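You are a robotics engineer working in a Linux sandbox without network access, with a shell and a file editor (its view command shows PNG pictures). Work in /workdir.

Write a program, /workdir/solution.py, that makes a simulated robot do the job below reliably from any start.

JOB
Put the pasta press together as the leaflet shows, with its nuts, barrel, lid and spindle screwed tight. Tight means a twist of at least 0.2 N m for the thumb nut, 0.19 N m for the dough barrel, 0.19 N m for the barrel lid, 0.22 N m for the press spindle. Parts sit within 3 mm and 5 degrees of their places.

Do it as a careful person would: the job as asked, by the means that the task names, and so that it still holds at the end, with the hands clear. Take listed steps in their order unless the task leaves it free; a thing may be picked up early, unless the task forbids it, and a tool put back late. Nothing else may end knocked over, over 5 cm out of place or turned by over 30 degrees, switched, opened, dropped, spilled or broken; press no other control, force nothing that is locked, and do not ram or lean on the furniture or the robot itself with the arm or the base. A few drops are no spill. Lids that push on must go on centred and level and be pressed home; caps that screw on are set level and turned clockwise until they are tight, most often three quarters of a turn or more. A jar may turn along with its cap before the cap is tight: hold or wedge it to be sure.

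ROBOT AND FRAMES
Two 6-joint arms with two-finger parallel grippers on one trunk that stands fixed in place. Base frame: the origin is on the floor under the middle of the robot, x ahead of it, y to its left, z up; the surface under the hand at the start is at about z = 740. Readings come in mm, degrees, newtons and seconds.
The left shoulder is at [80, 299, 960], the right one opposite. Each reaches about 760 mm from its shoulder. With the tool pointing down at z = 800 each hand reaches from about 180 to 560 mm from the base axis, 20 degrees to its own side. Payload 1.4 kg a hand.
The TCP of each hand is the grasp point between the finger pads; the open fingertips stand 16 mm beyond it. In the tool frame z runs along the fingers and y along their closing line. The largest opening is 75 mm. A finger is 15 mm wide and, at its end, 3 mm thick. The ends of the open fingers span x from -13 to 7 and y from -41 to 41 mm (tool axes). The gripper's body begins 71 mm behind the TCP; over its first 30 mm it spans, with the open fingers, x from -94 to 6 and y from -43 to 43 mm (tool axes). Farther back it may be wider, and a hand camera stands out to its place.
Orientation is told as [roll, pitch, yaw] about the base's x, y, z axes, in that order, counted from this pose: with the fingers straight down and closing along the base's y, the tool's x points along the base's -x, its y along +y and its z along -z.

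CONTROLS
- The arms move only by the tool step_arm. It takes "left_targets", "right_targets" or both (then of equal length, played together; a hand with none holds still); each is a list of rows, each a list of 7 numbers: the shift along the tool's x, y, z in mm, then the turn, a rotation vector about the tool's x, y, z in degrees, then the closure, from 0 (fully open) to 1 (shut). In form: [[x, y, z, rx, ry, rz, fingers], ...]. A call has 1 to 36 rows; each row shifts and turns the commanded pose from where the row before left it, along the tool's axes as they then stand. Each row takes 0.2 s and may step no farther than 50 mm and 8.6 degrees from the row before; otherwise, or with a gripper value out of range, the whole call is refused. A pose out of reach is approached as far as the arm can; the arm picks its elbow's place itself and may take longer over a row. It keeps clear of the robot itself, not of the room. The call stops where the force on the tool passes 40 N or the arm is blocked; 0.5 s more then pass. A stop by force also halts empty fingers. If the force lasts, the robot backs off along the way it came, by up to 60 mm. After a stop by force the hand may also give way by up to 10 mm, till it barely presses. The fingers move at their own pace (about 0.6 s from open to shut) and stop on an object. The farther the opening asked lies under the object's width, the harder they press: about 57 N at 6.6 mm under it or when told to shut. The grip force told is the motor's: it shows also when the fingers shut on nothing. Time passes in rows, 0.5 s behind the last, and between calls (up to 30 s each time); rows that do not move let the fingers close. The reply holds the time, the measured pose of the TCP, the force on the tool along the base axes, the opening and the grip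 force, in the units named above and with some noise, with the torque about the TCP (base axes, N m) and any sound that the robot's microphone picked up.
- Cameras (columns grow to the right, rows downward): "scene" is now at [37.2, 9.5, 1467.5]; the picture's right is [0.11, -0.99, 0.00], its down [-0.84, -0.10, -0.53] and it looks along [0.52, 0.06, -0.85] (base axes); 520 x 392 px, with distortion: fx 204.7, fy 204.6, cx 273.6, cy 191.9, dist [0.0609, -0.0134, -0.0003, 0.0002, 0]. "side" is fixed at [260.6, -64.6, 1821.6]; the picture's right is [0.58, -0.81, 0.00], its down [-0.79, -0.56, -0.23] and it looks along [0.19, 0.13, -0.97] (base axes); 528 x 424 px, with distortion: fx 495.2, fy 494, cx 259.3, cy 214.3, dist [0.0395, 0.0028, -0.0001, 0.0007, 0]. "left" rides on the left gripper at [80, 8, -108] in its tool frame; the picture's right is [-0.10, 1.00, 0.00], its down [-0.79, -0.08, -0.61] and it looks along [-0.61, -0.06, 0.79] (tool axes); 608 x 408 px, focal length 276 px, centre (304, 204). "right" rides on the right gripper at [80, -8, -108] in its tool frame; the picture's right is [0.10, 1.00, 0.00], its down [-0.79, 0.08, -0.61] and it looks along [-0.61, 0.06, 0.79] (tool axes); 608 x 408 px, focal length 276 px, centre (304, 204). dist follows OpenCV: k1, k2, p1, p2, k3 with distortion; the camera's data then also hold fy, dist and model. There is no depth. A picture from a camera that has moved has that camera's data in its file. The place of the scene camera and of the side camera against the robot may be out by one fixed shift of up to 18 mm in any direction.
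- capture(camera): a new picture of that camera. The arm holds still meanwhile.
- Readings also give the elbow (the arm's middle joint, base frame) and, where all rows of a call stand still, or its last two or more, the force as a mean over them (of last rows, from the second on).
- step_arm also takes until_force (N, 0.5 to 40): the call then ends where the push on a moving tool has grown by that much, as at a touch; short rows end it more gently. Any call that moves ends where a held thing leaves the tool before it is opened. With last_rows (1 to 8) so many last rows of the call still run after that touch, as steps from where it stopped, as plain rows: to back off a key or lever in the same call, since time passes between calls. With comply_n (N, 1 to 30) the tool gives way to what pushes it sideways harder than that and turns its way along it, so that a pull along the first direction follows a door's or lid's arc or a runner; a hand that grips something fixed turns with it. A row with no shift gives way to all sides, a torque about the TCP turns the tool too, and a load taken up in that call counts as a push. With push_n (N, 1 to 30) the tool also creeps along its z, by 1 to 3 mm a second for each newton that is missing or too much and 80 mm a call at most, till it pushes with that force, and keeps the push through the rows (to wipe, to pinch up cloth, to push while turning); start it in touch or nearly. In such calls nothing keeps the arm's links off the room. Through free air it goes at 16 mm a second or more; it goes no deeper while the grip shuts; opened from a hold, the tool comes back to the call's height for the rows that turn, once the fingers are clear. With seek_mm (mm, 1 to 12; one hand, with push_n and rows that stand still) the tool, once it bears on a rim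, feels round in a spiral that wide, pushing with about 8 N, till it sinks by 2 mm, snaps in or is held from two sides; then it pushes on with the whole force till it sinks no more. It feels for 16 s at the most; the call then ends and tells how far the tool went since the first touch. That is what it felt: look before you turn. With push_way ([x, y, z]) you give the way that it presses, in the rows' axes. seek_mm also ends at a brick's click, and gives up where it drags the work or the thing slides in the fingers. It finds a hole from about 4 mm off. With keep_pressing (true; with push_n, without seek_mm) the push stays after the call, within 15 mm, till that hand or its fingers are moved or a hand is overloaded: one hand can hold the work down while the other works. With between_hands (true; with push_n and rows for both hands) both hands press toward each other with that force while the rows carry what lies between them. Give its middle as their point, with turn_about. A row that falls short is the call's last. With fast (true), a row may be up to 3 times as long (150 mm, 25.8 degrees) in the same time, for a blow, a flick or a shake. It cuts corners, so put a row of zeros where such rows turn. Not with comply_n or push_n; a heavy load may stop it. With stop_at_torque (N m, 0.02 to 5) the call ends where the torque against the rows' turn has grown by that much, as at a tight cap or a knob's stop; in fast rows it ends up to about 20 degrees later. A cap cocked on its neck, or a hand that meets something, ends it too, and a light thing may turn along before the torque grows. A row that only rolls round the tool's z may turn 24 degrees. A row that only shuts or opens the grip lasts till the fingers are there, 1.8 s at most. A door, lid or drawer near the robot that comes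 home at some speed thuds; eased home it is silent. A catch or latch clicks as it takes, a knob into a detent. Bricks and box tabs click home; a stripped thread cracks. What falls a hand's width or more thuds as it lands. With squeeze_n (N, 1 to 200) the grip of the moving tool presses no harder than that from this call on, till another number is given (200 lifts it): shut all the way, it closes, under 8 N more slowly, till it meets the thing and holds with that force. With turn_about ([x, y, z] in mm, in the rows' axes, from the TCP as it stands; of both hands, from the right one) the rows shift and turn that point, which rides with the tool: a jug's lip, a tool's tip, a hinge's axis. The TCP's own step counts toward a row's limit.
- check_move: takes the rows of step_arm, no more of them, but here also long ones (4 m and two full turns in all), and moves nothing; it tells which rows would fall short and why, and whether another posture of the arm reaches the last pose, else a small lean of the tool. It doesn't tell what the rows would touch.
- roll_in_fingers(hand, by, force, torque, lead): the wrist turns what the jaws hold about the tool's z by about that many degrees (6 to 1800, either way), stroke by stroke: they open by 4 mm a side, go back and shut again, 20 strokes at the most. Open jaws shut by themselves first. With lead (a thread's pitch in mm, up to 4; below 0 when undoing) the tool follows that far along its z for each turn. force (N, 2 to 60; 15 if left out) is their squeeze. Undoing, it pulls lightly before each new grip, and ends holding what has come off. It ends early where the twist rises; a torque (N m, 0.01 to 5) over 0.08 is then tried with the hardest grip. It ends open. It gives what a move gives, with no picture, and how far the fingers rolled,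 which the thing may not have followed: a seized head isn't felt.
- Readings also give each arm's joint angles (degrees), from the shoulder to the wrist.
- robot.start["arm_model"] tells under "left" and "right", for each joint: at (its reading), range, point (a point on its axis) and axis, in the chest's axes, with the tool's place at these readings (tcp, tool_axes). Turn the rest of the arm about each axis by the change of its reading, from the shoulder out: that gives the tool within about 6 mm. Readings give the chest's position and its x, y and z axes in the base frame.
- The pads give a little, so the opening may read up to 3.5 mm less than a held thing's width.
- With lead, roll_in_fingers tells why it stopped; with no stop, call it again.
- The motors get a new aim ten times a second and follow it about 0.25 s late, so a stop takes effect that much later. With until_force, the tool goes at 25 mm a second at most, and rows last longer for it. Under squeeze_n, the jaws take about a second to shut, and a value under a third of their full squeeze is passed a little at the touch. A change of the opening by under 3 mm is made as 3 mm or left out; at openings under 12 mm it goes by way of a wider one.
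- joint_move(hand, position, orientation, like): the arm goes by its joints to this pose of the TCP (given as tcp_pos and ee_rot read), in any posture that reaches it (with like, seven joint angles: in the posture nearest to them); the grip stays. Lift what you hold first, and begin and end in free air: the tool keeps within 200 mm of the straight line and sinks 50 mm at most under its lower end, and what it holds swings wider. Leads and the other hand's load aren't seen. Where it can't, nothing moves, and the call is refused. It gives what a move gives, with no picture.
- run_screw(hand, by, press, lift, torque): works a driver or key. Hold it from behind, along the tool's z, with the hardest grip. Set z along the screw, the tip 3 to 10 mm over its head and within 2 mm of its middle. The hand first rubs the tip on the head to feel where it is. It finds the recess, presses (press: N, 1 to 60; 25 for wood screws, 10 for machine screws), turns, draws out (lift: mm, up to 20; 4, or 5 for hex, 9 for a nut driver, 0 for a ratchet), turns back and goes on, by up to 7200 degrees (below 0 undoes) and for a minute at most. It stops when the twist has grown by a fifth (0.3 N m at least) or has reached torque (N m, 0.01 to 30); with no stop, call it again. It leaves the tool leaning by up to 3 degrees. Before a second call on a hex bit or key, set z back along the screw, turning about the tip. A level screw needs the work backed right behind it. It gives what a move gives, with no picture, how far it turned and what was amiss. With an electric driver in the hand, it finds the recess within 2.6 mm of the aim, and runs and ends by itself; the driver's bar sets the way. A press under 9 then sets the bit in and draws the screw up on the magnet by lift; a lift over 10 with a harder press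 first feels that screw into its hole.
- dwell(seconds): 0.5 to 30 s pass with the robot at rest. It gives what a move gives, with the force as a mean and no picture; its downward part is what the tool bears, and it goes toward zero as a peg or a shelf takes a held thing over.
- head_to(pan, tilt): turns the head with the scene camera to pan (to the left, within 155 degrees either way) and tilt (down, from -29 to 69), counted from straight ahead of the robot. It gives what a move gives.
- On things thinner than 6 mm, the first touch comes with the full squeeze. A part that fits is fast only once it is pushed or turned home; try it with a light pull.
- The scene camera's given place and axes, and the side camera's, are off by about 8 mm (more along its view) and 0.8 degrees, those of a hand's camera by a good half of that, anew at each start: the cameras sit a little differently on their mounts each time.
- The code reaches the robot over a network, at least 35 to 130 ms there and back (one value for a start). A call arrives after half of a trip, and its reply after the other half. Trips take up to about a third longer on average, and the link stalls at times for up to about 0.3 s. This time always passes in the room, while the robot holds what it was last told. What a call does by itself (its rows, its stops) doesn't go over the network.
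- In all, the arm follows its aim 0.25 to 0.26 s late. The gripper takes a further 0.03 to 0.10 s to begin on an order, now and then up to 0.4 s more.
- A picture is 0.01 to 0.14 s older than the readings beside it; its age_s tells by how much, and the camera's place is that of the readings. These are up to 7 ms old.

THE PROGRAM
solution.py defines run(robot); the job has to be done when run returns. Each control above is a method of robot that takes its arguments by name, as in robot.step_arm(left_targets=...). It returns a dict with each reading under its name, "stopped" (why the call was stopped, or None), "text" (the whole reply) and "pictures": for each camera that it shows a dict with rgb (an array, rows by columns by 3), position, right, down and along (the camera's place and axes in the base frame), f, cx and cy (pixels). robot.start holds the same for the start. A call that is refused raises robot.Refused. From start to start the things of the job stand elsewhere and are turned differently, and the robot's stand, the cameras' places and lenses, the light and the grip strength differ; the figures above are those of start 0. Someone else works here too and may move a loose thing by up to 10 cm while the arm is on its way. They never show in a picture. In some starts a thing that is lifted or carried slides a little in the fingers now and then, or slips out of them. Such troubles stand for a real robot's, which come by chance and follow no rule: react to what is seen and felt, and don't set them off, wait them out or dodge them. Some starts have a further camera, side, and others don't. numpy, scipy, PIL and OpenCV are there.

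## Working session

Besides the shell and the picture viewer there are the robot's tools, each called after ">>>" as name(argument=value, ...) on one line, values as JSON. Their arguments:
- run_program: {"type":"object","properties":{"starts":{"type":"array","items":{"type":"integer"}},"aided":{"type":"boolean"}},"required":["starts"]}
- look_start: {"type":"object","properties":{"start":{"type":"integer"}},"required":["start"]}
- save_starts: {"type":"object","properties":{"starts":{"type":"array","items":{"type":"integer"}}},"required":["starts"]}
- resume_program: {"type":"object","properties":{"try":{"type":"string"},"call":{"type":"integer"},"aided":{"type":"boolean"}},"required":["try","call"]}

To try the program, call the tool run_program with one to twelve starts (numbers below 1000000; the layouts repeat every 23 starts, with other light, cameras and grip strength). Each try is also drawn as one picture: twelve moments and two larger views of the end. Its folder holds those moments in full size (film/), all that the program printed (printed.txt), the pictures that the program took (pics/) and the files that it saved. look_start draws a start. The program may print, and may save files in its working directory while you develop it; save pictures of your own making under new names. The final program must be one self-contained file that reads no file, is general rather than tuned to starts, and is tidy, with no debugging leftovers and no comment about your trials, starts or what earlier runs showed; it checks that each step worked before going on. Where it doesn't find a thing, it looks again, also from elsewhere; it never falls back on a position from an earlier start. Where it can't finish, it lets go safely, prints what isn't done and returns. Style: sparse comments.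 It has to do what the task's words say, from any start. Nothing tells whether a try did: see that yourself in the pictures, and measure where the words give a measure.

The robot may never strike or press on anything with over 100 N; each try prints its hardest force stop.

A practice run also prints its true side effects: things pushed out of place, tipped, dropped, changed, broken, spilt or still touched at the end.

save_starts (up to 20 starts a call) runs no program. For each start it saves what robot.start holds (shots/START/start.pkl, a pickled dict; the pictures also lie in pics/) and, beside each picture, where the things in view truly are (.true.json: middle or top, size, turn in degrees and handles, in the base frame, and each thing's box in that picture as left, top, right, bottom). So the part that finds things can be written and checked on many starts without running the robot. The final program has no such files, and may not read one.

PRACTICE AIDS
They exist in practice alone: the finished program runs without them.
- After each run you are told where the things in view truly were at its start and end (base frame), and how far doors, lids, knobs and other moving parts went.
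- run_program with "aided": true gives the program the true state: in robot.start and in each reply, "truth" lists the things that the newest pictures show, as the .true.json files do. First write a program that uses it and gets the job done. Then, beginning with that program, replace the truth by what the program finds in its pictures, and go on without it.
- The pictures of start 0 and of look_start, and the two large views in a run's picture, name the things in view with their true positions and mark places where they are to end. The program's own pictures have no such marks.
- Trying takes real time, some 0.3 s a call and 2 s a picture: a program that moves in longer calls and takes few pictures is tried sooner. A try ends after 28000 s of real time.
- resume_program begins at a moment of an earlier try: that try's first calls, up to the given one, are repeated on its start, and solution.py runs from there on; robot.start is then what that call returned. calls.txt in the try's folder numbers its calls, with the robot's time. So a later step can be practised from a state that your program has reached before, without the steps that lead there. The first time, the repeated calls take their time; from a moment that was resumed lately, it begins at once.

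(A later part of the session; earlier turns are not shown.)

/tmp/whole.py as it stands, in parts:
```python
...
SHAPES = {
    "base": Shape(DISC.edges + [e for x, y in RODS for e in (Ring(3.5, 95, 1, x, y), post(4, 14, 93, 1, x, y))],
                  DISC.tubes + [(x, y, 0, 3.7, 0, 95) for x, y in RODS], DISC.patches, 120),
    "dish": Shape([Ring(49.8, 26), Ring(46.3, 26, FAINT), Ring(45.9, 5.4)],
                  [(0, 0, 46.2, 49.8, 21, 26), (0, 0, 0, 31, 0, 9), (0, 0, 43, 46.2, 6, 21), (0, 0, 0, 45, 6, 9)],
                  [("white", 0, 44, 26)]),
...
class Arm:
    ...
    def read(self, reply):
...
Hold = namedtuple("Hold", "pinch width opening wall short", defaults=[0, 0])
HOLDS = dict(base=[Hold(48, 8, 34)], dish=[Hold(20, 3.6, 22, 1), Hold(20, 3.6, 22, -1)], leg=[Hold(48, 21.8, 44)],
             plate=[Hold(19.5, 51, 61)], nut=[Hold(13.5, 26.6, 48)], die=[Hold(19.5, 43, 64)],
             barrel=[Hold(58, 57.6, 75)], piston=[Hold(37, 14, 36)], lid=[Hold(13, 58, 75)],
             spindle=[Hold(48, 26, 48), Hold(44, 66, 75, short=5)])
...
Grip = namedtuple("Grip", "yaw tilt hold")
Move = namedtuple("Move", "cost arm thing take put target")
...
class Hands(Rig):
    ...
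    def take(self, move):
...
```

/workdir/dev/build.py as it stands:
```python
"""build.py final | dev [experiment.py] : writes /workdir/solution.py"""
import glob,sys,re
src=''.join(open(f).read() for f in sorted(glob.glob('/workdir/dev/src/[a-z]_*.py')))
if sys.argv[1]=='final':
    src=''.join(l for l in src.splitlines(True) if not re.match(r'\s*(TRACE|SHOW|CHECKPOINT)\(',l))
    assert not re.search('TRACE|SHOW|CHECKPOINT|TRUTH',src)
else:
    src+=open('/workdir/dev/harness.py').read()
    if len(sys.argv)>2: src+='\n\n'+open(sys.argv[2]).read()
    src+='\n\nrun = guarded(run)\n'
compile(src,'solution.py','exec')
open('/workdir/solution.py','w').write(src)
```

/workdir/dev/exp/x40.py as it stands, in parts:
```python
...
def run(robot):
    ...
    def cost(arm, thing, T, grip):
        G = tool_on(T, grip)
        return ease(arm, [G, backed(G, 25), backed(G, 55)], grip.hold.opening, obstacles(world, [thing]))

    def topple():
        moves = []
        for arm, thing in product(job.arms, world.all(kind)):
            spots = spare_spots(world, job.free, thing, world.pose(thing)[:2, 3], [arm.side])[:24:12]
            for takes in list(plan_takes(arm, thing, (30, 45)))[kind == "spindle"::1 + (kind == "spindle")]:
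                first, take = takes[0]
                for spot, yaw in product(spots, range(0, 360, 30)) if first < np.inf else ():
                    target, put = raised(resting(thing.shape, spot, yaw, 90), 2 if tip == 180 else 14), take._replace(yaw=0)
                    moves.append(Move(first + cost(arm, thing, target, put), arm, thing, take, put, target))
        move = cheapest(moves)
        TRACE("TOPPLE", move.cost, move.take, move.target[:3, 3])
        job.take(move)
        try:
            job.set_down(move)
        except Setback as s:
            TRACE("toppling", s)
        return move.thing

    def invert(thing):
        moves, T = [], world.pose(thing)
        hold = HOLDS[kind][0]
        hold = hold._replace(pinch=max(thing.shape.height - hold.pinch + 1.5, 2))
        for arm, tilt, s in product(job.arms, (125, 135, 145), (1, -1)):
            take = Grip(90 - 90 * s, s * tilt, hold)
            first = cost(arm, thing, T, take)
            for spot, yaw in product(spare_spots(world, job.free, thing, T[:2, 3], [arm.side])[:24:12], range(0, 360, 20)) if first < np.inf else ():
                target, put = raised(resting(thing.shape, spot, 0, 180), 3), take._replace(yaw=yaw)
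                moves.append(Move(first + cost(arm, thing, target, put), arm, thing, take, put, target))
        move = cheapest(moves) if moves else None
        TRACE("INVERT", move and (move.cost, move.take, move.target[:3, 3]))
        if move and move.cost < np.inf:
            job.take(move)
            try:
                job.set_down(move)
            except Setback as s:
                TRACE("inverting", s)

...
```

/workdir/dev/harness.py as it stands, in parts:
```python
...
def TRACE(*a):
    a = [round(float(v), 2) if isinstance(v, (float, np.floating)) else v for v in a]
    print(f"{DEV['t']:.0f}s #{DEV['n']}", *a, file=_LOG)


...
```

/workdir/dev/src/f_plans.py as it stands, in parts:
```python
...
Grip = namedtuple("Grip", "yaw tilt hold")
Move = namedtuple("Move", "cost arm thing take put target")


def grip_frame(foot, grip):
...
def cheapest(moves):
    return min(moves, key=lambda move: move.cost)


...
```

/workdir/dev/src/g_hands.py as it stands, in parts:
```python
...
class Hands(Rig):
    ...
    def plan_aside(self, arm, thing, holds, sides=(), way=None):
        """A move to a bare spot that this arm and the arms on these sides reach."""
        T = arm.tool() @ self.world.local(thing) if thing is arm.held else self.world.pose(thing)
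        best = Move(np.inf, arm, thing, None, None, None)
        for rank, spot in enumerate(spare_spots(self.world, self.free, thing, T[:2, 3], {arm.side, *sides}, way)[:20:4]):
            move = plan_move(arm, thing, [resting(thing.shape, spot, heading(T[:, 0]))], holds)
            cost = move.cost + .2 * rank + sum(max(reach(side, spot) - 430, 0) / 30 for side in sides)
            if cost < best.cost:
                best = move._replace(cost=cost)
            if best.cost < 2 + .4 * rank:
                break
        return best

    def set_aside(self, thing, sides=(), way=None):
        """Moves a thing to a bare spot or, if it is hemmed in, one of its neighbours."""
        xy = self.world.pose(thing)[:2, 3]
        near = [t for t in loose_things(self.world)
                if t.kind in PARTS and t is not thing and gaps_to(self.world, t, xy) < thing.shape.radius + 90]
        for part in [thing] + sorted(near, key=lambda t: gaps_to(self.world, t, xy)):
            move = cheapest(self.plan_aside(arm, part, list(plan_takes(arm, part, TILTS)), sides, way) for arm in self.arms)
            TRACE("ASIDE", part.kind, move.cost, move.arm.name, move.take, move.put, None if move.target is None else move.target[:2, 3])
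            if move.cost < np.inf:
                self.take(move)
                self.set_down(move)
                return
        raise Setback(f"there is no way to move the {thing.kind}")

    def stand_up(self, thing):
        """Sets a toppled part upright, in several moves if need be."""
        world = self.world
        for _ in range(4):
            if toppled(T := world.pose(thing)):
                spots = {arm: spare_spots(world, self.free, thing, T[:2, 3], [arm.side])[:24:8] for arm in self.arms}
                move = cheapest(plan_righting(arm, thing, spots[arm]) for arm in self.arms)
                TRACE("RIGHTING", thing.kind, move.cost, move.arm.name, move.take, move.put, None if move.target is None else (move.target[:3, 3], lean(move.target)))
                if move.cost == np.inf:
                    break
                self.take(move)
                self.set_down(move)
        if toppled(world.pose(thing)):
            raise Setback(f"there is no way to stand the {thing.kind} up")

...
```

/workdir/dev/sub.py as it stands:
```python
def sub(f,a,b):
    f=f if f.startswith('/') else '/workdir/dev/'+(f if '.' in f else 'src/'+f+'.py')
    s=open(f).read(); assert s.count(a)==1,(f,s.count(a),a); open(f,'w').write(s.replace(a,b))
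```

```bash
cd /workdir/dev; python - <<'E'
from sub import sub
sub('f_plans','''    return min(moves, key=lambda move: move.cost)''','''    return min(moves, key=lambda move: move.cost, default=NO_MOVE)''')
sub('f_plans','''Move = namedtuple("Move", "cost arm thing take put target")
''','''Move = namedtuple("Move", "cost arm thing take put target")
NO_MOVE = Move(np.inf, *[None] * 5)
''')
sub('g_hands','best = Move(np.inf, arm, thing, None, None, None)\n','best = NO_MOVE\n')
sub('g_hands','TRACE("ASIDE", part.kind, move.cost, move.arm.name,','TRACE("ASIDE", part.kind, move.cost, move.arm and move.arm.name,')
sub('g_hands','TRACE("RIGHTING", thing.kind, move.cost, move.arm.name,','TRACE("RIGHTING", thing.kind, move.cost, move.arm and move.arm.name,')
s=open('exp/x40.py').read()
s=s.replace('''[kind == "spindle"::1 + (kind == "spindle")]:''',':')
s=s.replace('2 if tip == 180 else 14)','2 if tip == 180 else 30 if take.hold.width == 26 else 14)')
s=s.replace('''                    moves.append(Move(first + cost(arm, thing, target, put), arm,''','''                    extra = tip == 180 and min(cost(a, thing, target, Grip(90 - 90 * s, s * t, flip)) for a in job.arms for s in (1, -1) for t in (125, 135))
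                    moves.append(Move(first + extra + cost(arm, thing, target, put), arm,''')
s=s.replace('''    def topple():
''','''    flip = HOLDS[kind][0]._replace(pinch=max(SHAPES[kind].height - HOLDS[kind][0].pinch + 1.5, 2)) if kind != "piston" else Hold(3, 44, 64)

    def topple():
''').replace('Grip(90 - 90 * s, s * tilt, hold)','Grip(90 - 90 * s, s * tilt, flip)').replace('range(0, 360, 30)','range(0, 360, 20)')
open('exp/x40.py','w').write(s)
E
python build.py dev exp/x40.py; f(){ for i in $@; do python fake.py $i >/dev/null; grep "SETBACK\|Error\|line \|TOPPLE\|INVERT\|RESULT" /tmp/fake_start$((92+i))/out.txt | cut -c1-90 | head -20; done; }; f 2 4 6 9 >/tmp/o1 & f 10 11 0 5; wait; cat /tmp/o1
```

```text
62s #47 TOPPLE 11.38 Grip(yaw=-14.16597893633857, tilt=45, hold=Hold(pinch=48, width=26, o
96s #72 SETBACK test
119s #86 RESULT spindle 90 [305. -50. 740.] 0.0 []
62s #47 TOPPLE 3.11 Grip(yaw=-42.93706450660807, tilt=45, hold=Hold(pinch=37, width=14, op
88s #66 INVERT (0.9441563355115885, Grip(yaw=0, tilt=145, hold=Hold(pinch=3, width=44, ope
119s #85 SETBACK test
139s #97 RESULT piston 180 [245.  25. 740.] 0.0 []
62s #47 TOPPLE 2.36 Grip(yaw=26.28959282094275, tilt=45, hold=Hold(pinch=48, width=21.8, o
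85s #64 SETBACK test
150s #112 RESULT leg 90 [ 421.22 -379.14  740.  ] 0.0 []
62s #47 TOPPLE 2.26 Grip(yaw=-8.985199750422703, tilt=45, hold=Hold(pinch=58, width=57.6, 
92s #73 SETBACK test
150s #111 RESULT barrel 90 [376.43 290.69 740.  ] 0.0 []
62s #47 TOPPLE 3.83 Grip(yaw=0.09226365537661606, tilt=45, hold=Hold(pinch=13.5, width=26.
86s #64 INVERT (4.891197071151552, Grip(yaw=0, tilt=135, hold=Hold(pinch=2.0, width=26.6, 
113s #88 SETBACK test
138s #102 RESULT nut 180 [ 432.35 -496.25  740.  ] 0.0 []
62s #47 TOPPLE 3.63 Grip(yaw=107.34492060320277, tilt=45, hold=Hold(pinch=19.5, width=43, 
90s #66 INVERT (1.6493464540897378, Grip(yaw=0, tilt=135, hold=Hold(pinch=2, width=43, ope
121s #86 SETBACK test
153s #102 RESULT die 180 [250.06  13.05 740.  ] 0.0 []
62s #47 TOPPLE 2.78 Grip(yaw=42.07273438909763, tilt=45, hold=Hold(pinch=58, width=57.6, o
95s #71 INVERT (1.2578479713071815, Grip(yaw=0, tilt=125, hold=Hold(pinch=20.5, width=57.6
130s #97 SETBACK test
188s #139 RESULT barrel 180 [267.3   71.79 740.  ] 0.0 []
62s #47 TOPPLE 3.75 Grip(yaw=4.800976033517646, tilt=45, hold=Hold(pinch=13, width=58, ope
86s #67 INVERT (inf, Grip(yaw=0, tilt=125, hold=Hold(pinch=9.5, width=58, opening=75, wall
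86s #67 SETBACK test
155s #116 RESULT lid 180 [437.35 355.68 740.  ] 0.0 []
```

>>> run_program(starts=[92,93,94,95,96,97,98,99,100,101,102,103], aided=true)

```text
start 92: the program ran to its end; ended at 190 s after 98 calls; force stops 0; side effects: none; picture: runs/036_start92/film.png
truly, at the start (base frame, mm): pasta press base middle [519.0, 35.0, 787.0], turned 95.0 degrees; pasta dish middle [489.0, 215.0, 753.0], turned -42.0 degrees; three-armed plate middle [621.0, -182.0, 749.0], turned -90.0 degrees; wooden leg middle [403.0, -51.0, 770.0], turned -82.0 degrees; wooden leg middle [661.0, 99.0, 770.0], turned 109.0 degrees; wooden leg middle [477.0, -94.0, 770.0], turned -2.0 degrees; pasta die middle [377.0, 368.0, 749.0], turned 38.0 degrees; dough piston middle [640.0, 167.0, 761.0], turned -167.0 degrees; dough barrel middle [324.0, 207.0, 778.0], turned -172.0 degrees; barrel lid middle [516.0, 426.0, 751.0], turned -76.0 degrees; press spindle middle [410.0, -117.0, 767.0], turned -87.0 degrees; thumb nut middle [321.0, -63.0, 747.0], turned 126.0 degrees; thumb nut middle [273.0, -3.0, 747.0], turned -128.0 degrees; thumb nut middle [414.0, -239.0, 747.0], turned -38.0 degrees; spindle holder middle [525.0, -315.0, 755.0], turned -90.0 degrees; small reamer cone middle [565.0, -495.0, 760.0], turned -90.0 degrees
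truly, at the end (base frame, mm): pasta press base middle [519.0, 35.0, 787.0], turned 95.0 degrees; pasta dish middle [489.0, 215.0, 753.0], turned -42.0 degrees; three-armed plate middle [621.0, -182.0, 749.0], turned -90.0 degrees; wooden leg middle [403.0, -51.0, 770.0], turned -82.0 degrees; wooden leg middle [661.0, 99.0, 770.0], turned 109.0 degrees; wooden leg middle [425.0, -345.0, 770.0], turned -36.0 degrees; pasta die middle [377.0, 368.0, 749.0], turned 38.0 degrees; dough piston middle [640.0, 167.0, 761.0], turned -167.0 degrees; dough barrel middle [324.0, 207.0, 778.0], turned -172.0 degrees; barrel lid middle [516.0, 426.0, 751.0], turned -76.0 degrees; press spindle middle [410.0, -117.0, 767.0], turned -87.0 degrees; thumb nut middle [321.0, -63.0, 747.0], turned 126.0 degrees; thumb nut middle [273.0, -3.0, 747.0], turned -128.0 degrees; thumb nut middle [414.0, -239.0, 747.0], turned -38.0 degrees; spindle holder middle [525.0, -315.0, 755.0], turned -90.0 degrees; small reamer cone middle [565.0, -495.0, 760.0], turned -90.0 degrees
Setback: test
leg 90 [([403.0, -51.0, 770.0], 0, -82), ([661.0, 99.0, 770.0], 0, 109), ([425.0, -345.0, 770.0], 180, -36)]

start 93: the program ran to its end; ended at 389 s after 219 calls; force stops 0; side effects: none; picture: runs/036_start93/film.png
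truly, at the start (base frame, mm): pasta press base middle [428.0, -169.0, 787.0], turned 2.0 degrees; pasta dish middle [258.0, -55.0, 753.0], turned -100.0 degrees; three-armed plate middle [618.0, -318.0, 749.0], turned -108.0 degrees; wooden leg middle [484.0, -345.0, 770.0], turned 168.0 degrees; wooden leg middle [419.0, -489.0, 770.0], turned -131.0 degrees; wooden leg middle [628.0, -467.0, 770.0], turned 142.0 degrees; pasta die middle [504.0, 79.0, 749.0], turned 63.0 degrees; dough piston middle [410.0, 151.0, 761.0], turned -11.0 degrees; dough barrel middle [610.0, -57.0, 778.0], turned -4.0 degrees; barrel lid middle [644.0, 109.0, 751.0], turned -143.0 degrees; press spindle middle [631.0, -543.0, 767.0], turned 50.0 degrees; thumb nut middle [324.0, -301.0, 747.0], turned 99.0 degrees; thumb nut middle [432.0, -360.0, 747.0], turned 115.0 degrees; thumb nut middle [452.0, -411.0, 747.0], turned 102.0 degrees; spindle holder middle [525.0, -465.0, 755.0], turned -90.0 degrees; small reamer cone middle [565.0, -645.0, 760.0], turned -90.0 degrees
truly, at the end (base frame, mm): pasta press base middle [428.0, -169.0, 787.0], turned 2.0 degrees; pasta dish middle [258.0, -55.0, 753.0], turned -100.0 degrees; three-armed plate middle [618.0, -318.0, 749.0], turned -108.0 degrees; wooden leg middle [484.0, -345.0, 770.0], turned 168.0 degrees; wooden leg middle [419.0, -489.0, 770.0], turned -131.0 degrees; wooden leg middle [628.0, -467.0, 770.0], turned 142.0 degrees; pasta die middle [504.0, 79.0, 749.0], turned 63.0 degrees; dough piston middle [410.0, 151.0, 761.0], turned -11.0 degrees; dough barrel middle [610.0, -57.0, 778.0], turned -4.0 degrees; barrel lid middle [644.0, 109.0, 751.0], turned -143.0 degrees; press spindle middle [631.0, -543.0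, 767.0], turned 50.0 degrees; thumb nut middle [324.0, -301.0, 747.0], turned 99.0 degrees; thumb nut middle [297.0, -560.0, 747.0], turned -89.0 degrees; thumb nut middle [452.0, -411.0, 747.0], turned 102.0 degrees; spindle holder middle [525.0, -465.0, 755.0], turned -90.0 degrees; small reamer cone middle [565.0, -645.0, 760.0], turned -90.0 degrees
Setback: test
Setback: the nut is not between the fingers
Setback: the nut is not where it was
nut 90 [([324.0, -301.0, 747.0], 0, 99), ([297.0, -560.0, 747.0], 0, -89), ([452.0, -411.0, 747.0], 0, 102)]

start 94: the program ran to its end; ended at 371 s after 204 calls; force stops 0; side effects: none; picture: runs/036_start94/film.png
truly, at the start (base frame, mm): pasta press base middle [528.0, -167.0, 787.0], turned 11.0 degrees; pasta dish middle [308.0, 30.0, 753.0], turned 72.0 degrees; three-armed plate middle [294.0, -202.0, 749.0], turned 95.0 degrees; wooden leg middle [548.0, -369.0, 770.0], turned -125.0 degrees; wooden leg middle [471.0, -338.0, 770.0], turned 147.0 degrees; wooden leg middle [350.0, -333.0, 770.0], turned -47.0 degrees; pasta die middle [386.0, 243.0, 749.0], turned -108.0 degrees; dough piston middle [419.0, 159.0, 761.0], turned 94.0 degrees; dough barrel middle [645.0, 119.0, 778.0], turned -67.0 degrees; barrel lid middle [323.0, 151.0, 751.0], turned 152.0 degrees; press spindle middle [613.0, -572.0, 767.0], turned 149.0 degrees; thumb nut middle [618.0, -321.0, 747.0], turned 115.0 degrees; thumb nut middle [484.0, -408.0, 747.0], turned -177.0 degrees; thumb nut middle [681.0, -299.0, 747.0], turned 46.0 degrees; spindle holder middle [525.0, -465.0, 755.0], turned -90.0 degrees; small reamer cone middle [565.0, -645.0, 760.0], turned -90.0 degrees
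truly, at the end (base frame, mm): pasta press base middle [528.0, -167.0, 787.0], turned 11.0 degrees; pasta dish middle [308.0, 30.0, 753.0], turned 72.0 degrees; three-armed plate middle [294.0, -202.0, 749.0], turned 95.0 degrees; wooden leg middle [548.0, -369.0, 770.0], turned -125.0 degrees; wooden leg middle [471.0, -338.0, 770.0], turned 147.0 degrees; wooden leg middle [350.0, -333.0, 770.0], turned -47.0 degrees; pasta die middle [386.0, 243.0, 749.0], turned -108.0 degrees; dough piston middle [419.0, 159.0, 761.0], turned 94.0 degrees; dough barrel middle [645.0, 119.0, 778.0], turned -67.0 degrees; barrel lid middle [323.0, 151.0, 751.0], turned 152.0 degrees; press spindle middle [613.0, -572.0, 767.0], turned 149.0 degrees; thumb nut middle [618.0, -321.0, 747.0], turned 115.0 degrees; thumb nut middle [484.0, -408.0, 747.0], turned -177.0 degrees; thumb nut middle [381.0, -470.0, 747.0], turned 16.0 degrees; spindle holder middle [525.0, -465.0, 755.0], turned -90.0 degrees; small reamer cone middle [565.0, -645.0, 760.0], turned -90.0 degrees
Setback: not found: spindle
Setback: test
Setback: the nut is not between the fingers
nut 180 [([618.0, -321.0, 747.0], 0, 115), ([484.0, -408.0, 747.0], 0, -177), ([381.0, -470.0, 747.0], 0, 16)]

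start 95: the program ran to its end; ended at 173 s after 87 calls; force stops 0; side effects: none; picture: runs/036_start95/film.png
truly, at the start (base frame, mm): pasta press base middle [638.0, -174.0, 787.0], turned 175.0 degrees; pasta dish middle [377.0, -145.0, 753.0], turned 109.0 degrees; three-armed plate middle [693.0, -384.0, 749.0], turned -97.0 degrees; wooden leg middle [486.0, -146.0, 770.0], turned 9.0 degrees; wooden leg middle [524.0, -600.0, 770.0], turned 126.0 degrees; wooden leg middle [512.0, -291.0, 770.0], turned 137.0 degrees; pasta die middle [511.0, 127.0, 749.0], turned -72.0 degrees; dough piston middle [534.0, -14.0, 761.0], turned -88.0 degrees; dough barrel middle [445.0, 38.0, 778.0], turned -27.0 degrees; barrel lid middle [598.0, 85.0, 751.0], turned 168.0 degrees; press spindle middle [341.0, -405.0, 767.0], turned 49.0 degrees; thumb nut middle [529.0, -351.0, 747.0], turned -166.0 degrees; thumb nut middle [477.0, -203.0, 747.0], turned 161.0 degrees; thumb nut middle [502.0, -479.0, 747.0], turned 25.0 degrees; spindle holder middle [575.0, -515.0, 755.0], turned -90.0 degrees
truly, at the end (base frame, mm): pasta press base middle [638.0, -174.0, 787.0], turned 175.0 degrees; pasta dish middle [377.0, -145.0, 753.0], turned 109.0 degrees; three-armed plate middle [693.0, -384.0, 749.0], turned -97.0 degrees; wooden leg middle [486.0, -146.0, 770.0], turned 9.0 degrees; wooden leg middle [524.0, -600.0, 770.0], turned 126.0 degrees; wooden leg middle [512.0, -291.0, 770.0], turned 137.0 degrees; pasta die middle [397.0, 158.0, 749.0], turned 23.0 degrees; dough piston middle [534.0, -14.0, 761.0], turned -88.0 degrees; dough barrel middle [445.0, 38.0, 778.0], turned -27.0 degrees; barrel lid middle [598.0, 85.0, 751.0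], turned 168.0 degrees; press spindle middle [341.0, -405.0, 767.0], turned 49.0 degrees; thumb nut middle [529.0, -351.0, 747.0], turned -166.0 degrees; thumb nut middle [477.0, -203.0, 747.0], turned 161.0 degrees; thumb nut middle [502.0, -479.0, 747.0], turned 25.0 degrees; spindle holder middle [575.0, -515.0, 755.0], turned -90.0 degrees
Setback: test
die 90 [([397.0, 158.0, 749.0], 180, 23)]

start 96: the program ran to its end; ended at 239 s after 116 calls; force stops 0; side effects: none; picture: runs/036_start96/film.png
truly, at the start (base frame, mm): pasta press base middle [503.0, 20.0, 787.0], turned -101.0 degrees; pasta dish middle [485.0, 428.0, 753.0], turned -136.0 degrees; three-armed plate middle [630.0, -168.0, 749.0], turned -86.0 degrees; wooden leg middle [610.0, -356.0, 770.0], turned -138.0 degrees; wooden leg middle [367.0, 28.0, 770.0], turned -6.0 degrees; wooden leg middle [310.0, -7.0, 770.0], turned -24.0 degrees; pasta die middle [271.0, 56.0, 749.0], turned 101.0 degrees; dough piston middle [409.0, 219.0, 761.0], turned -26.0 degrees; dough barrel middle [676.0, -6.0, 778.0], turned 144.0 degrees; barrel lid middle [592.0, 250.0, 751.0], turned 92.0 degrees; press spindle middle [457.0, -156.0, 767.0], turned 115.0 degrees; thumb nut middle [528.0, -156.0, 747.0], turned -43.0 degrees; thumb nut middle [515.0, -404.0, 747.0], turned 16.0 degrees; thumb nut middle [242.0, -180.0, 747.0], turned 38.0 degrees; spindle holder middle [525.0, -315.0, 755.0], turned -90.0 degrees; small reamer cone middle [565.0, -495.0, 760.0], turned -90.0 degrees
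truly, at the end (base frame, mm): pasta press base middle [503.0, 20.0, 787.0], turned -101.0 degrees; pasta dish middle [485.0, 428.0, 753.0], turned -136.0 degrees; three-armed plate middle [630.0, -168.0, 749.0], turned -86.0 degrees; wooden leg middle [610.0, -356.0, 770.0], turned -138.0 degrees; wooden leg middle [367.0, 28.0, 770.0], turned -6.0 degrees; wooden leg middle [310.0, -7.0, 770.0], turned -24.0 degrees; pasta die middle [207.0, 65.0, 749.0], turned 34.0 degrees; dough piston middle [410.0, 219.0, 761.0], turned -27.0 degrees; dough barrel middle [676.0, -6.0, 778.0], turned 144.0 degrees; barrel lid middle [592.0, 250.0, 751.0], turned 92.0 degrees; press spindle middle [457.0, -156.0, 767.0], turned 115.0 degrees; thumb nut middle [528.0, -156.0, 747.0], turned -43.0 degrees; thumb nut middle [515.0, -404.0, 747.0], turned 16.0 degrees; thumb nut middle [242.0, -180.0, 747.0], turned 38.0 degrees; fine juice sieve middle [500.0, -635.0, 753.0], turned -90.0 degrees; small reamer cone middle [565.0, -495.0, 760.0], turned -90.0 degrees
Setback: test
die 180 [([207.0, 65.0, 749.0], 180, 34)]

start 97: the program ran to its end; ended at 204 s after 102 calls; force stops 0; side effects: none; picture: runs/036_start97/film.png
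truly, at the start (base frame, mm): pasta press base middle [520.0, -18.0, 787.0], turned -89.0 degrees; pasta dish middle [522.0, 347.0, 753.0], turned 10.0 degrees; three-armed plate middle [646.0, -216.0, 749.0], turned -86.0 degrees; wooden leg middle [345.0, -135.0, 770.0], turned -58.0 degrees; wooden leg middle [495.0, -211.0, 770.0], turned -118.0 degrees; wooden leg middle [537.0, -143.0, 770.0], turned -24.0 degrees; pasta die middle [408.0, 126.0, 749.0], turned 35.0 degrees; dough piston middle [658.0, 56.0, 761.0], turned 170.0 degrees; dough barrel middle [528.0, 226.0, 778.0], turned -5.0 degrees; barrel lid middle [661.0, 302.0, 751.0], turned 166.0 degrees; press spindle middle [388.0, -368.0, 767.0], turned 114.0 degrees; thumb nut middle [421.0, -464.0, 747.0], turned -34.0 degrees; thumb nut middle [380.0, -206.0, 747.0], turned -32.0 degrees; thumb nut middle [439.0, -169.0, 747.0], turned 22.0 degrees; spindle holder middle [525.0, -365.0, 755.0], turned -90.0 degrees; small reamer cone middle [565.0, -545.0, 760.0], turned -90.0 degrees
truly, at the end (base frame, mm): pasta press base middle [520.0, -18.0, 787.0], turned -89.0 degrees; pasta dish middle [522.0, 347.0, 753.0], turned 10.0 degrees; three-armed plate middle [646.0, -216.0, 749.0], turned -86.0 degrees; wooden leg middle [345.0, -135.0, 770.0], turned -58.0 degrees; wooden leg middle [495.0, -211.0, 770.0], turned -118.0 degrees; wooden leg middle [537.0, -143.0, 770.0], turned -24.0 degrees; pasta die middle [408.0, 126.0, 749.0], turned 35.0 degrees; dough piston middle [658.0, 56.0, 761.0], turned 170.0 degrees; dough barrel middle [470.0, 219.0, 778.0], turned -26.0 degrees; barrel lid middle [661.0, 302.0, 751.0], turned 166.0 degrees; press spindle middle [388.0, -368.0, 767.0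], turned 114.0 degrees; thumb nut middle [421.0, -464.0, 747.0], turned -34.0 degrees; thumb nut middle [380.0, -206.0, 747.0], turned -32.0 degrees; thumb nut middle [439.0, -169.0, 747.0], turned 22.0 degrees; spindle holder middle [525.0, -365.0, 755.0], turned -90.0 degrees; fine juice sieve middle [500.0, -685.0, 753.0], turned -90.0 degrees
Setback: test
barrel 90 [([470.0, 219.0, 778.0], 180, -26)]

start 98: the program ran to its end; ended at 288 s after 151 calls; force stops 0; side effects: none; picture: runs/036_start98/film.png
truly, at the start (base frame, mm): pasta press base middle [578.0, -135.0, 787.0], turned -4.0 degrees; pasta dish middle [445.0, 87.0, 753.0], turned 116.0 degrees; three-armed plate middle [644.0, -339.0, 749.0], turned -95.0 degrees; wooden leg middle [541.0, -326.0, 770.0], turned 66.0 degrees; wooden leg middle [449.0, -58.0, 770.0], turned -70.0 degrees; wooden leg middle [437.0, -472.0, 770.0], turned -74.0 degrees; pasta die middle [499.0, 226.0, 749.0], turned 27.0 degrees; dough piston middle [669.0, 122.0, 761.0], turned -135.0 degrees; dough barrel middle [604.0, 15.0, 778.0], turned -60.0 degrees; barrel lid middle [663.0, 216.0, 751.0], turned 177.0 degrees; press spindle middle [484.0, -359.0, 767.0], turned 88.0 degrees; thumb nut middle [316.0, -170.0, 747.0], turned 54.0 degrees; thumb nut middle [396.0, -132.0, 747.0], turned -75.0 degrees; thumb nut middle [403.0, -321.0, 747.0], turned -147.0 degrees; spindle holder middle [525.0, -465.0, 755.0], turned -90.0 degrees
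truly, at the end (base frame, mm): pasta press base middle [578.0, -135.0, 787.0], turned -4.0 degrees; pasta dish middle [445.0, 87.0, 753.0], turned 116.0 degrees; three-armed plate middle [644.0, -339.0, 749.0], turned -95.0 degrees; wooden leg middle [541.0, -326.0, 770.0], turned 66.0 degrees; wooden leg middle [449.0, -58.0, 770.0], turned -70.0 degrees; wooden leg middle [437.0, -472.0, 770.0], turned -74.0 degrees; pasta die middle [499.0, 226.0, 749.0], turned 27.0 degrees; dough piston middle [669.0, 122.0, 761.0], turned -135.0 degrees; dough barrel middle [268.0, 41.0, 778.0], turned -112.0 degrees; barrel lid middle [663.0, 216.0, 751.0], turned 177.0 degrees; press spindle middle [484.0, -359.0, 767.0], turned 88.0 degrees; thumb nut middle [316.0, -170.0, 747.0], turned 54.0 degrees; thumb nut middle [396.0, -132.0, 747.0], turned -75.0 degrees; thumb nut middle [403.0, -321.0, 747.0], turned -147.0 degrees
Setback: test
barrel 180 [([268.0, 41.0, 778.0], 0, -112)]

start 99: the program ran to its end; ended at 284 s after 138 calls; force stops 0; side effects: none; picture: runs/036_start99/film.png
truly, at the start (base frame, mm): pasta press base middle [520.0, 70.0, 787.0], turned -90.0 degrees; pasta dish middle [353.0, 65.0, 753.0], turned -85.0 degrees; three-armed plate middle [552.0, -142.0, 749.0], turned -87.0 degrees; wooden leg middle [647.0, -34.0, 770.0], turned 94.0 degrees; wooden leg middle [470.0, -342.0, 770.0], turned -16.0 degrees; wooden leg middle [698.0, -205.0, 770.0], turned 152.0 degrees; pasta die middle [350.0, 269.0, 749.0], turned -176.0 degrees; dough piston middle [444.0, 203.0, 761.0], turned 62.0 degrees; dough barrel middle [633.0, 249.0, 778.0], turned 140.0 degrees; barrel lid middle [566.0, 353.0, 751.0], turned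 -148.0 degrees; press spindle middle [271.0, -105.0, 767.0], turned 128.0 degrees; thumb nut middle [380.0, -108.0, 747.0], turned 176.0 degrees; thumb nut middle [292.0, -280.0, 747.0], turned -134.0 degrees; thumb nut middle [678.0, -276.0, 747.0], turned -42.0 degrees; fine juice sieve middle [500.0, -585.0, 753.0], turned -90.0 degrees; small reamer cone middle [565.0, -445.0, 760.0], turned -90.0 degrees
truly, at the end (base frame, mm): pasta press base middle [520.0, 70.0, 787.0], turned -90.0 degrees; pasta dish middle [353.0, 65.0, 753.0], turned -85.0 degrees; three-armed plate middle [552.0, -142.0, 749.0], turned -87.0 degrees; wooden leg middle [647.0, -34.0, 770.0], turned 94.0 degrees; wooden leg middle [470.0, -342.0, 770.0], turned -16.0 degrees; wooden leg middle [698.0, -205.0, 770.0], turned 152.0 degrees; pasta die middle [350.0, 269.0, 749.0], turned -176.0 degrees; dough piston middle [211.0, -12.0, 762.0], turned 70.0 degrees; dough barrel middle [633.0, 249.0, 778.0], turned 140.0 degrees; barrel lid middle [566.0, 353.0, 751.0], turned -148.0 degrees; press spindle middle [271.0, -105.0, 767.0], turned 128.0 degrees; thumb nut middle [380.0, -108.0, 747.0], turned 176.0 degrees; thumb nut middle [292.0, -280.0, 747.0], turned -134.0 degrees; thumb nut middle [678.0, -276.0, 747.0], turned -42.0 degrees
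Setback: test
Setback: the right arm was stopped: out of reach
Setback: the right arm was stopped: out of reach
Setback: the right arm was stopped: out of reach
Setback: the right arm was stopped: out of reach
Setback: the right arm was stopped: out of reach
Setback: the right arm was stopped: out of reach
Setback: the right arm was stopped: out of reach
Setback: the right arm was stopped: out of reach
piston 90 [([211.0, -12.0, 762.0], 90, 70)]
CRASH (step)
    ~~~~~~~~~~~^^^^^^
  File "solution.py", line 2116, in persist
    raise Setback("too many setbacks")
<run_path>.Setback: too many setbacks

start 100: the program ran to its end; ended at 187 s after 101 calls; force stops 0; side effects: none; picture: runs/036_start100/film.png
truly, at the start (base frame, mm): pasta press base middle [524.0, 17.0, 787.0], turned -97.0 degrees; pasta dish middle [563.0, 195.0, 753.0], turned -77.0 degrees; three-armed plate middle [669.0, -167.0, 749.0], turned -91.0 degrees; wooden leg middle [532.0, -178.0, 770.0], turned -55.0 degrees; wooden leg middle [353.0, -47.0, 770.0], turned -172.0 degrees; wooden leg middle [306.0, -102.0, 770.0], turned 97.0 degrees; pasta die middle [709.0, 197.0, 749.0], turned 11.0 degrees; dough piston middle [411.0, 196.0, 761.0], turned -15.0 degrees; dough barrel middle [697.0, 91.0, 778.0], turned 22.0 degrees; barrel lid middle [568.0, 321.0, 751.0], turned -44.0 degrees; press spindle middle [793.0, -281.0, 767.0], turned -89.0 degrees; thumb nut middle [535.0, -115.0, 747.0], turned 156.0 degrees; thumb nut middle [492.0, -284.0, 747.0], turned -57.0 degrees; thumb nut middle [387.0, -322.0, 747.0], turned -81.0 degrees; spindle holder middle [575.0, -315.0, 755.0], turned -90.0 degrees; fine juice sieve middle [550.0, -635.0, 753.0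], turned -90.0 degrees
truly, at the end (base frame, mm): pasta press base middle [524.0, 17.0, 787.0], turned -97.0 degrees; pasta dish middle [563.0, 195.0, 753.0], turned -77.0 degrees; three-armed plate middle [669.0, -167.0, 749.0], turned -91.0 degrees; wooden leg middle [532.0, -178.0, 770.0], turned -55.0 degrees; wooden leg middle [353.0, -47.0, 770.0], turned -172.0 degrees; wooden leg middle [306.0, -102.0, 770.0], turned 97.0 degrees; pasta die middle [709.0, 197.0, 749.0], turned 11.0 degrees; dough piston middle [411.0, 196.0, 761.0], turned -15.0 degrees; dough barrel middle [697.0, 91.0, 778.0], turned 22.0 degrees; barrel lid middle [457.0, 352.0, 751.0], turned -3.0 degrees; press spindle middle [793.0, -281.0, 767.0], turned -89.0 degrees; thumb nut middle [535.0, -115.0, 747.0], turned 156.0 degrees; thumb nut middle [492.0, -284.0, 747.0], turned -57.0 degrees; thumb nut middle [387.0, -322.0, 747.0], turned -81.0 degrees; fine juice sieve middle [550.0, -635.0, 753.0], turned -90.0 degrees
Setback: test
lid 90 [([457.0, 352.0, 751.0], 0, -3)]

start 101: the program ran to its end; ended at 191 s after 100 calls; force stops 0; side effects: none; picture: runs/036_start101/film.png
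truly, at the start (base frame, mm): pasta press base middle [559.0, 28.0, 787.0], turned -86.0 degrees; pasta dish middle [455.0, 199.0, 753.0], turned 104.0 degrees; three-armed plate middle [652.0, -152.0, 749.0], turned -90.0 degrees; wooden leg middle [489.0, -173.0, 770.0], turned 34.0 degrees; wooden leg middle [628.0, -260.0, 770.0], turned 122.0 degrees; wooden leg middle [340.0, 50.0, 770.0], turned -91.0 degrees; pasta die middle [272.0, 91.0, 749.0], turned -42.0 degrees; dough piston middle [579.0, 219.0, 761.0], turned -116.0 degrees; dough barrel middle [707.0, 366.0, 778.0], turned 105.0 degrees; barrel lid middle [441.0, 332.0, 751.0], turned -53.0 degrees; press spindle middle [462.0, -273.0, 767.0], turned 120.0 degrees; thumb nut middle [444.0, -384.0, 747.0], turned -100.0 degrees; thumb nut middle [411.0, 45.0, 747.0], turned 131.0 degrees; thumb nut middle [490.0, -95.0, 747.0], turned 152.0 degrees; spindle holder middle [525.0, -315.0, 755.0], turned -90.0 degrees
truly, at the end (base frame, mm): pasta press base middle [559.0, 28.0, 787.0], turned -86.0 degrees; pasta dish middle [455.0, 199.0, 753.0], turned 104.0 degrees; three-armed plate middle [652.0, -152.0, 749.0], turned -90.0 degrees; wooden leg middle [489.0, -173.0, 770.0], turned 34.0 degrees; wooden leg middle [628.0, -260.0, 770.0], turned 122.0 degrees; wooden leg middle [340.0, 50.0, 770.0], turned -91.0 degrees; pasta die middle [272.0, 91.0, 749.0], turned -42.0 degrees; dough piston middle [579.0, 219.0, 761.0], turned -116.0 degrees; dough barrel middle [707.0, 366.0, 778.0], turned 105.0 degrees; barrel lid middle [444.0, 383.0, 751.0], turned -61.0 degrees; press spindle middle [462.0, -273.0, 767.0], turned 120.0 degrees; thumb nut middle [444.0, -384.0, 747.0], turned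 -100.0 degrees; thumb nut middle [411.0, 45.0, 747.0], turned 131.0 degrees; thumb nut middle [490.0, -95.0, 747.0], turned 152.0 degrees; fine juice sieve middle [500.0, -635.0, 753.0], turned -90.0 degrees; small reamer cone middle [565.0, -495.0, 760.0], turned -90.0 degrees
Setback: test
lid 180 [([444.0, 383.0, 751.0], 0, -61)]

start 102: the program ran to its end; ended at 208 s after 109 calls; force stops 0; side effects: none; picture: runs/036_start102/film.png
truly, at the start (base frame, mm): pasta press base middle [597.0, 63.0, 787.0], turned 95.0 degrees; pasta dish middle [311.0, 190.0, 753.0], turned -89.0 degrees; three-armed plate middle [647.0, -163.0, 749.0], turned -104.0 degrees; wooden leg middle [447.0, -228.0, 770.0], turned 176.0 degrees; wooden leg middle [715.0, 76.0, 770.0], turned -17.0 degrees; wooden leg middle [463.0, 89.0, 770.0], turned -61.0 degrees; pasta die middle [523.0, 190.0, 749.0], turned -179.0 degrees; dough piston middle [473.0, 268.0, 761.0], turned 129.0 degrees; dough barrel middle [530.0, 409.0, 778.0], turned -107.0 degrees; barrel lid middle [673.0, 294.0, 751.0], turned -128.0 degrees; press spindle middle [721.0, -325.0, 767.0], turned -56.0 degrees; thumb nut middle [546.0, -391.0, 747.0], turned -2.0 degrees; thumb nut middle [468.0, -69.0, 747.0], turned -14.0 degrees; thumb nut middle [524.0, -176.0, 747.0], turned 98.0 degrees; spindle holder middle [575.0, -315.0, 755.0], turned -90.0 degrees; fine juice sieve middle [550.0, -635.0, 753.0], turned -90.0 degrees
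truly, at the end (base frame, mm): pasta press base middle [597.0, 63.0, 787.0], turned 95.0 degrees; pasta dish middle [311.0, 190.0, 753.0], turned -89.0 degrees; three-armed plate middle [647.0, -163.0, 749.0], turned -104.0 degrees; wooden leg middle [447.0, -228.0, 770.0], turned 176.0 degrees; wooden leg middle [715.0, 76.0, 770.0], turned -17.0 degrees; wooden leg middle [463.0, 89.0, 770.0], turned -61.0 degrees; pasta die middle [523.0, 190.0, 749.0], turned -179.0 degrees; dough piston middle [473.0, 268.0, 761.0], turned 129.0 degrees; dough barrel middle [530.0, 409.0, 778.0], turned -107.0 degrees; barrel lid middle [673.0, 294.0, 751.0], turned -128.0 degrees; press spindle middle [451.0, -338.0, 767.0], turned -121.0 degrees; thumb nut middle [546.0, -391.0, 747.0], turned -2.0 degrees; thumb nut middle [468.0, -69.0, 747.0], turned -14.0 degrees; thumb nut middle [524.0, -176.0, 747.0], turned 98.0 degrees; spindle holder middle [575.0, -315.0, 755.0], turned -90.0 degrees; small reamer cone middle [615.0, -495.0, 760.0], turned -90.0 degrees
Setback: test
spindle 90 [([451.0, -338.0, 767.0], 0, -121)]

start 103: the program ran to its end; ended at 300 s after 158 calls; force stops 0; side effects: none; picture: runs/036_start103/film.png
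truly, at the start (base frame, mm): pasta press base middle [618.0, 3.0, 787.0], turned -177.0 degrees; pasta dish middle [418.0, 202.0, 753.0], turned 129.0 degrees; three-armed plate middle [530.0, -203.0, 749.0], turned -90.0 degrees; wooden leg middle [734.0, -332.0, 770.0], turned 74.0 degrees; wooden leg middle [420.0, -115.0, 770.0], turned -172.0 degrees; wooden leg middle [387.0, -312.0, 770.0], turned 81.0 degrees; pasta die middle [468.0, 65.0, 749.0], turned -164.0 degrees; dough piston middle [362.0, 19.0, 761.0], turned -109.0 degrees; dough barrel middle [666.0, 184.0, 778.0], turned 25.0 degrees; barrel lid middle [611.0, 339.0, 751.0], turned -161.0 degrees; press spindle middle [449.0, -384.0, 767.0], turned 32.0 degrees; thumb nut middle [299.0, -66.0, 747.0], turned -61.0 degrees; thumb nut middle [380.0, -54.0, 747.0], turned 57.0 degrees; thumb nut middle [489.0, -57.0, 747.0], turned -153.0 degrees; spindle holder middle [525.0, -365.0, 755.0], turned -90.0 degrees
truly, at the end (base frame, mm): pasta press base middle [618.0, 3.0, 787.0], turned -177.0 degrees; pasta dish middle [418.0, 202.0, 753.0], turned 128.0 degrees; three-armed plate middle [530.0, -203.0, 749.0], turned -90.0 degrees; wooden leg middle [734.0, -332.0, 770.0], turned 74.0 degrees; wooden leg middle [420.0, -115.0, 770.0], turned -172.0 degrees; wooden leg middle [387.0, -312.0, 770.0], turned 81.0 degrees; pasta die middle [468.0, 65.0, 749.0], turned -164.0 degrees; dough piston middle [337.0, 62.0, 761.0], turned -3.0 degrees; dough barrel middle [666.0, 184.0, 778.0], turned 25.0 degrees; barrel lid middle [611.0, 339.0, 751.0], turned -161.0 degrees; press spindle middle [449.0, -384.0, 767.0], turned 32.0 degrees; thumb nut middle [299.0, -66.0, 747.0], turned -61.0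 degrees; thumb nut middle [380.0, -54.0, 747.0], turned 57.0 degrees; thumb nut middle [489.0, -57.0, 747.0], turned -153.0 degrees; spindle holder middle [525.0, -365.0, 755.0], turned -90.0 degrees; pasta press leaflet middle [838.0, -77.0, 873.0], turned -89.0 degrees
Setback: test
Setback: the right arm was stopped: out of reach
Setback: the right arm was stopped: out of reach
Setback: the right arm was stopped: out of reach
Setback: the right arm was stopped: out of reach
Setback: the right arm was stopped: out of reach
Setback: the right arm was stopped: out of reach
Setback: the right arm was stopped: out of reach
Setback: the right arm was stopped: out of reach
piston 180 [([337.0, 62.0, 761.0], 180, -3)]
CRASH (step)
    ~~~~~~~~~~~^^^^^^
  File "solution.py", line 2116, in persist
    raise Setback("too many setbacks")
<run_path>.Setback: too many setbacks
```

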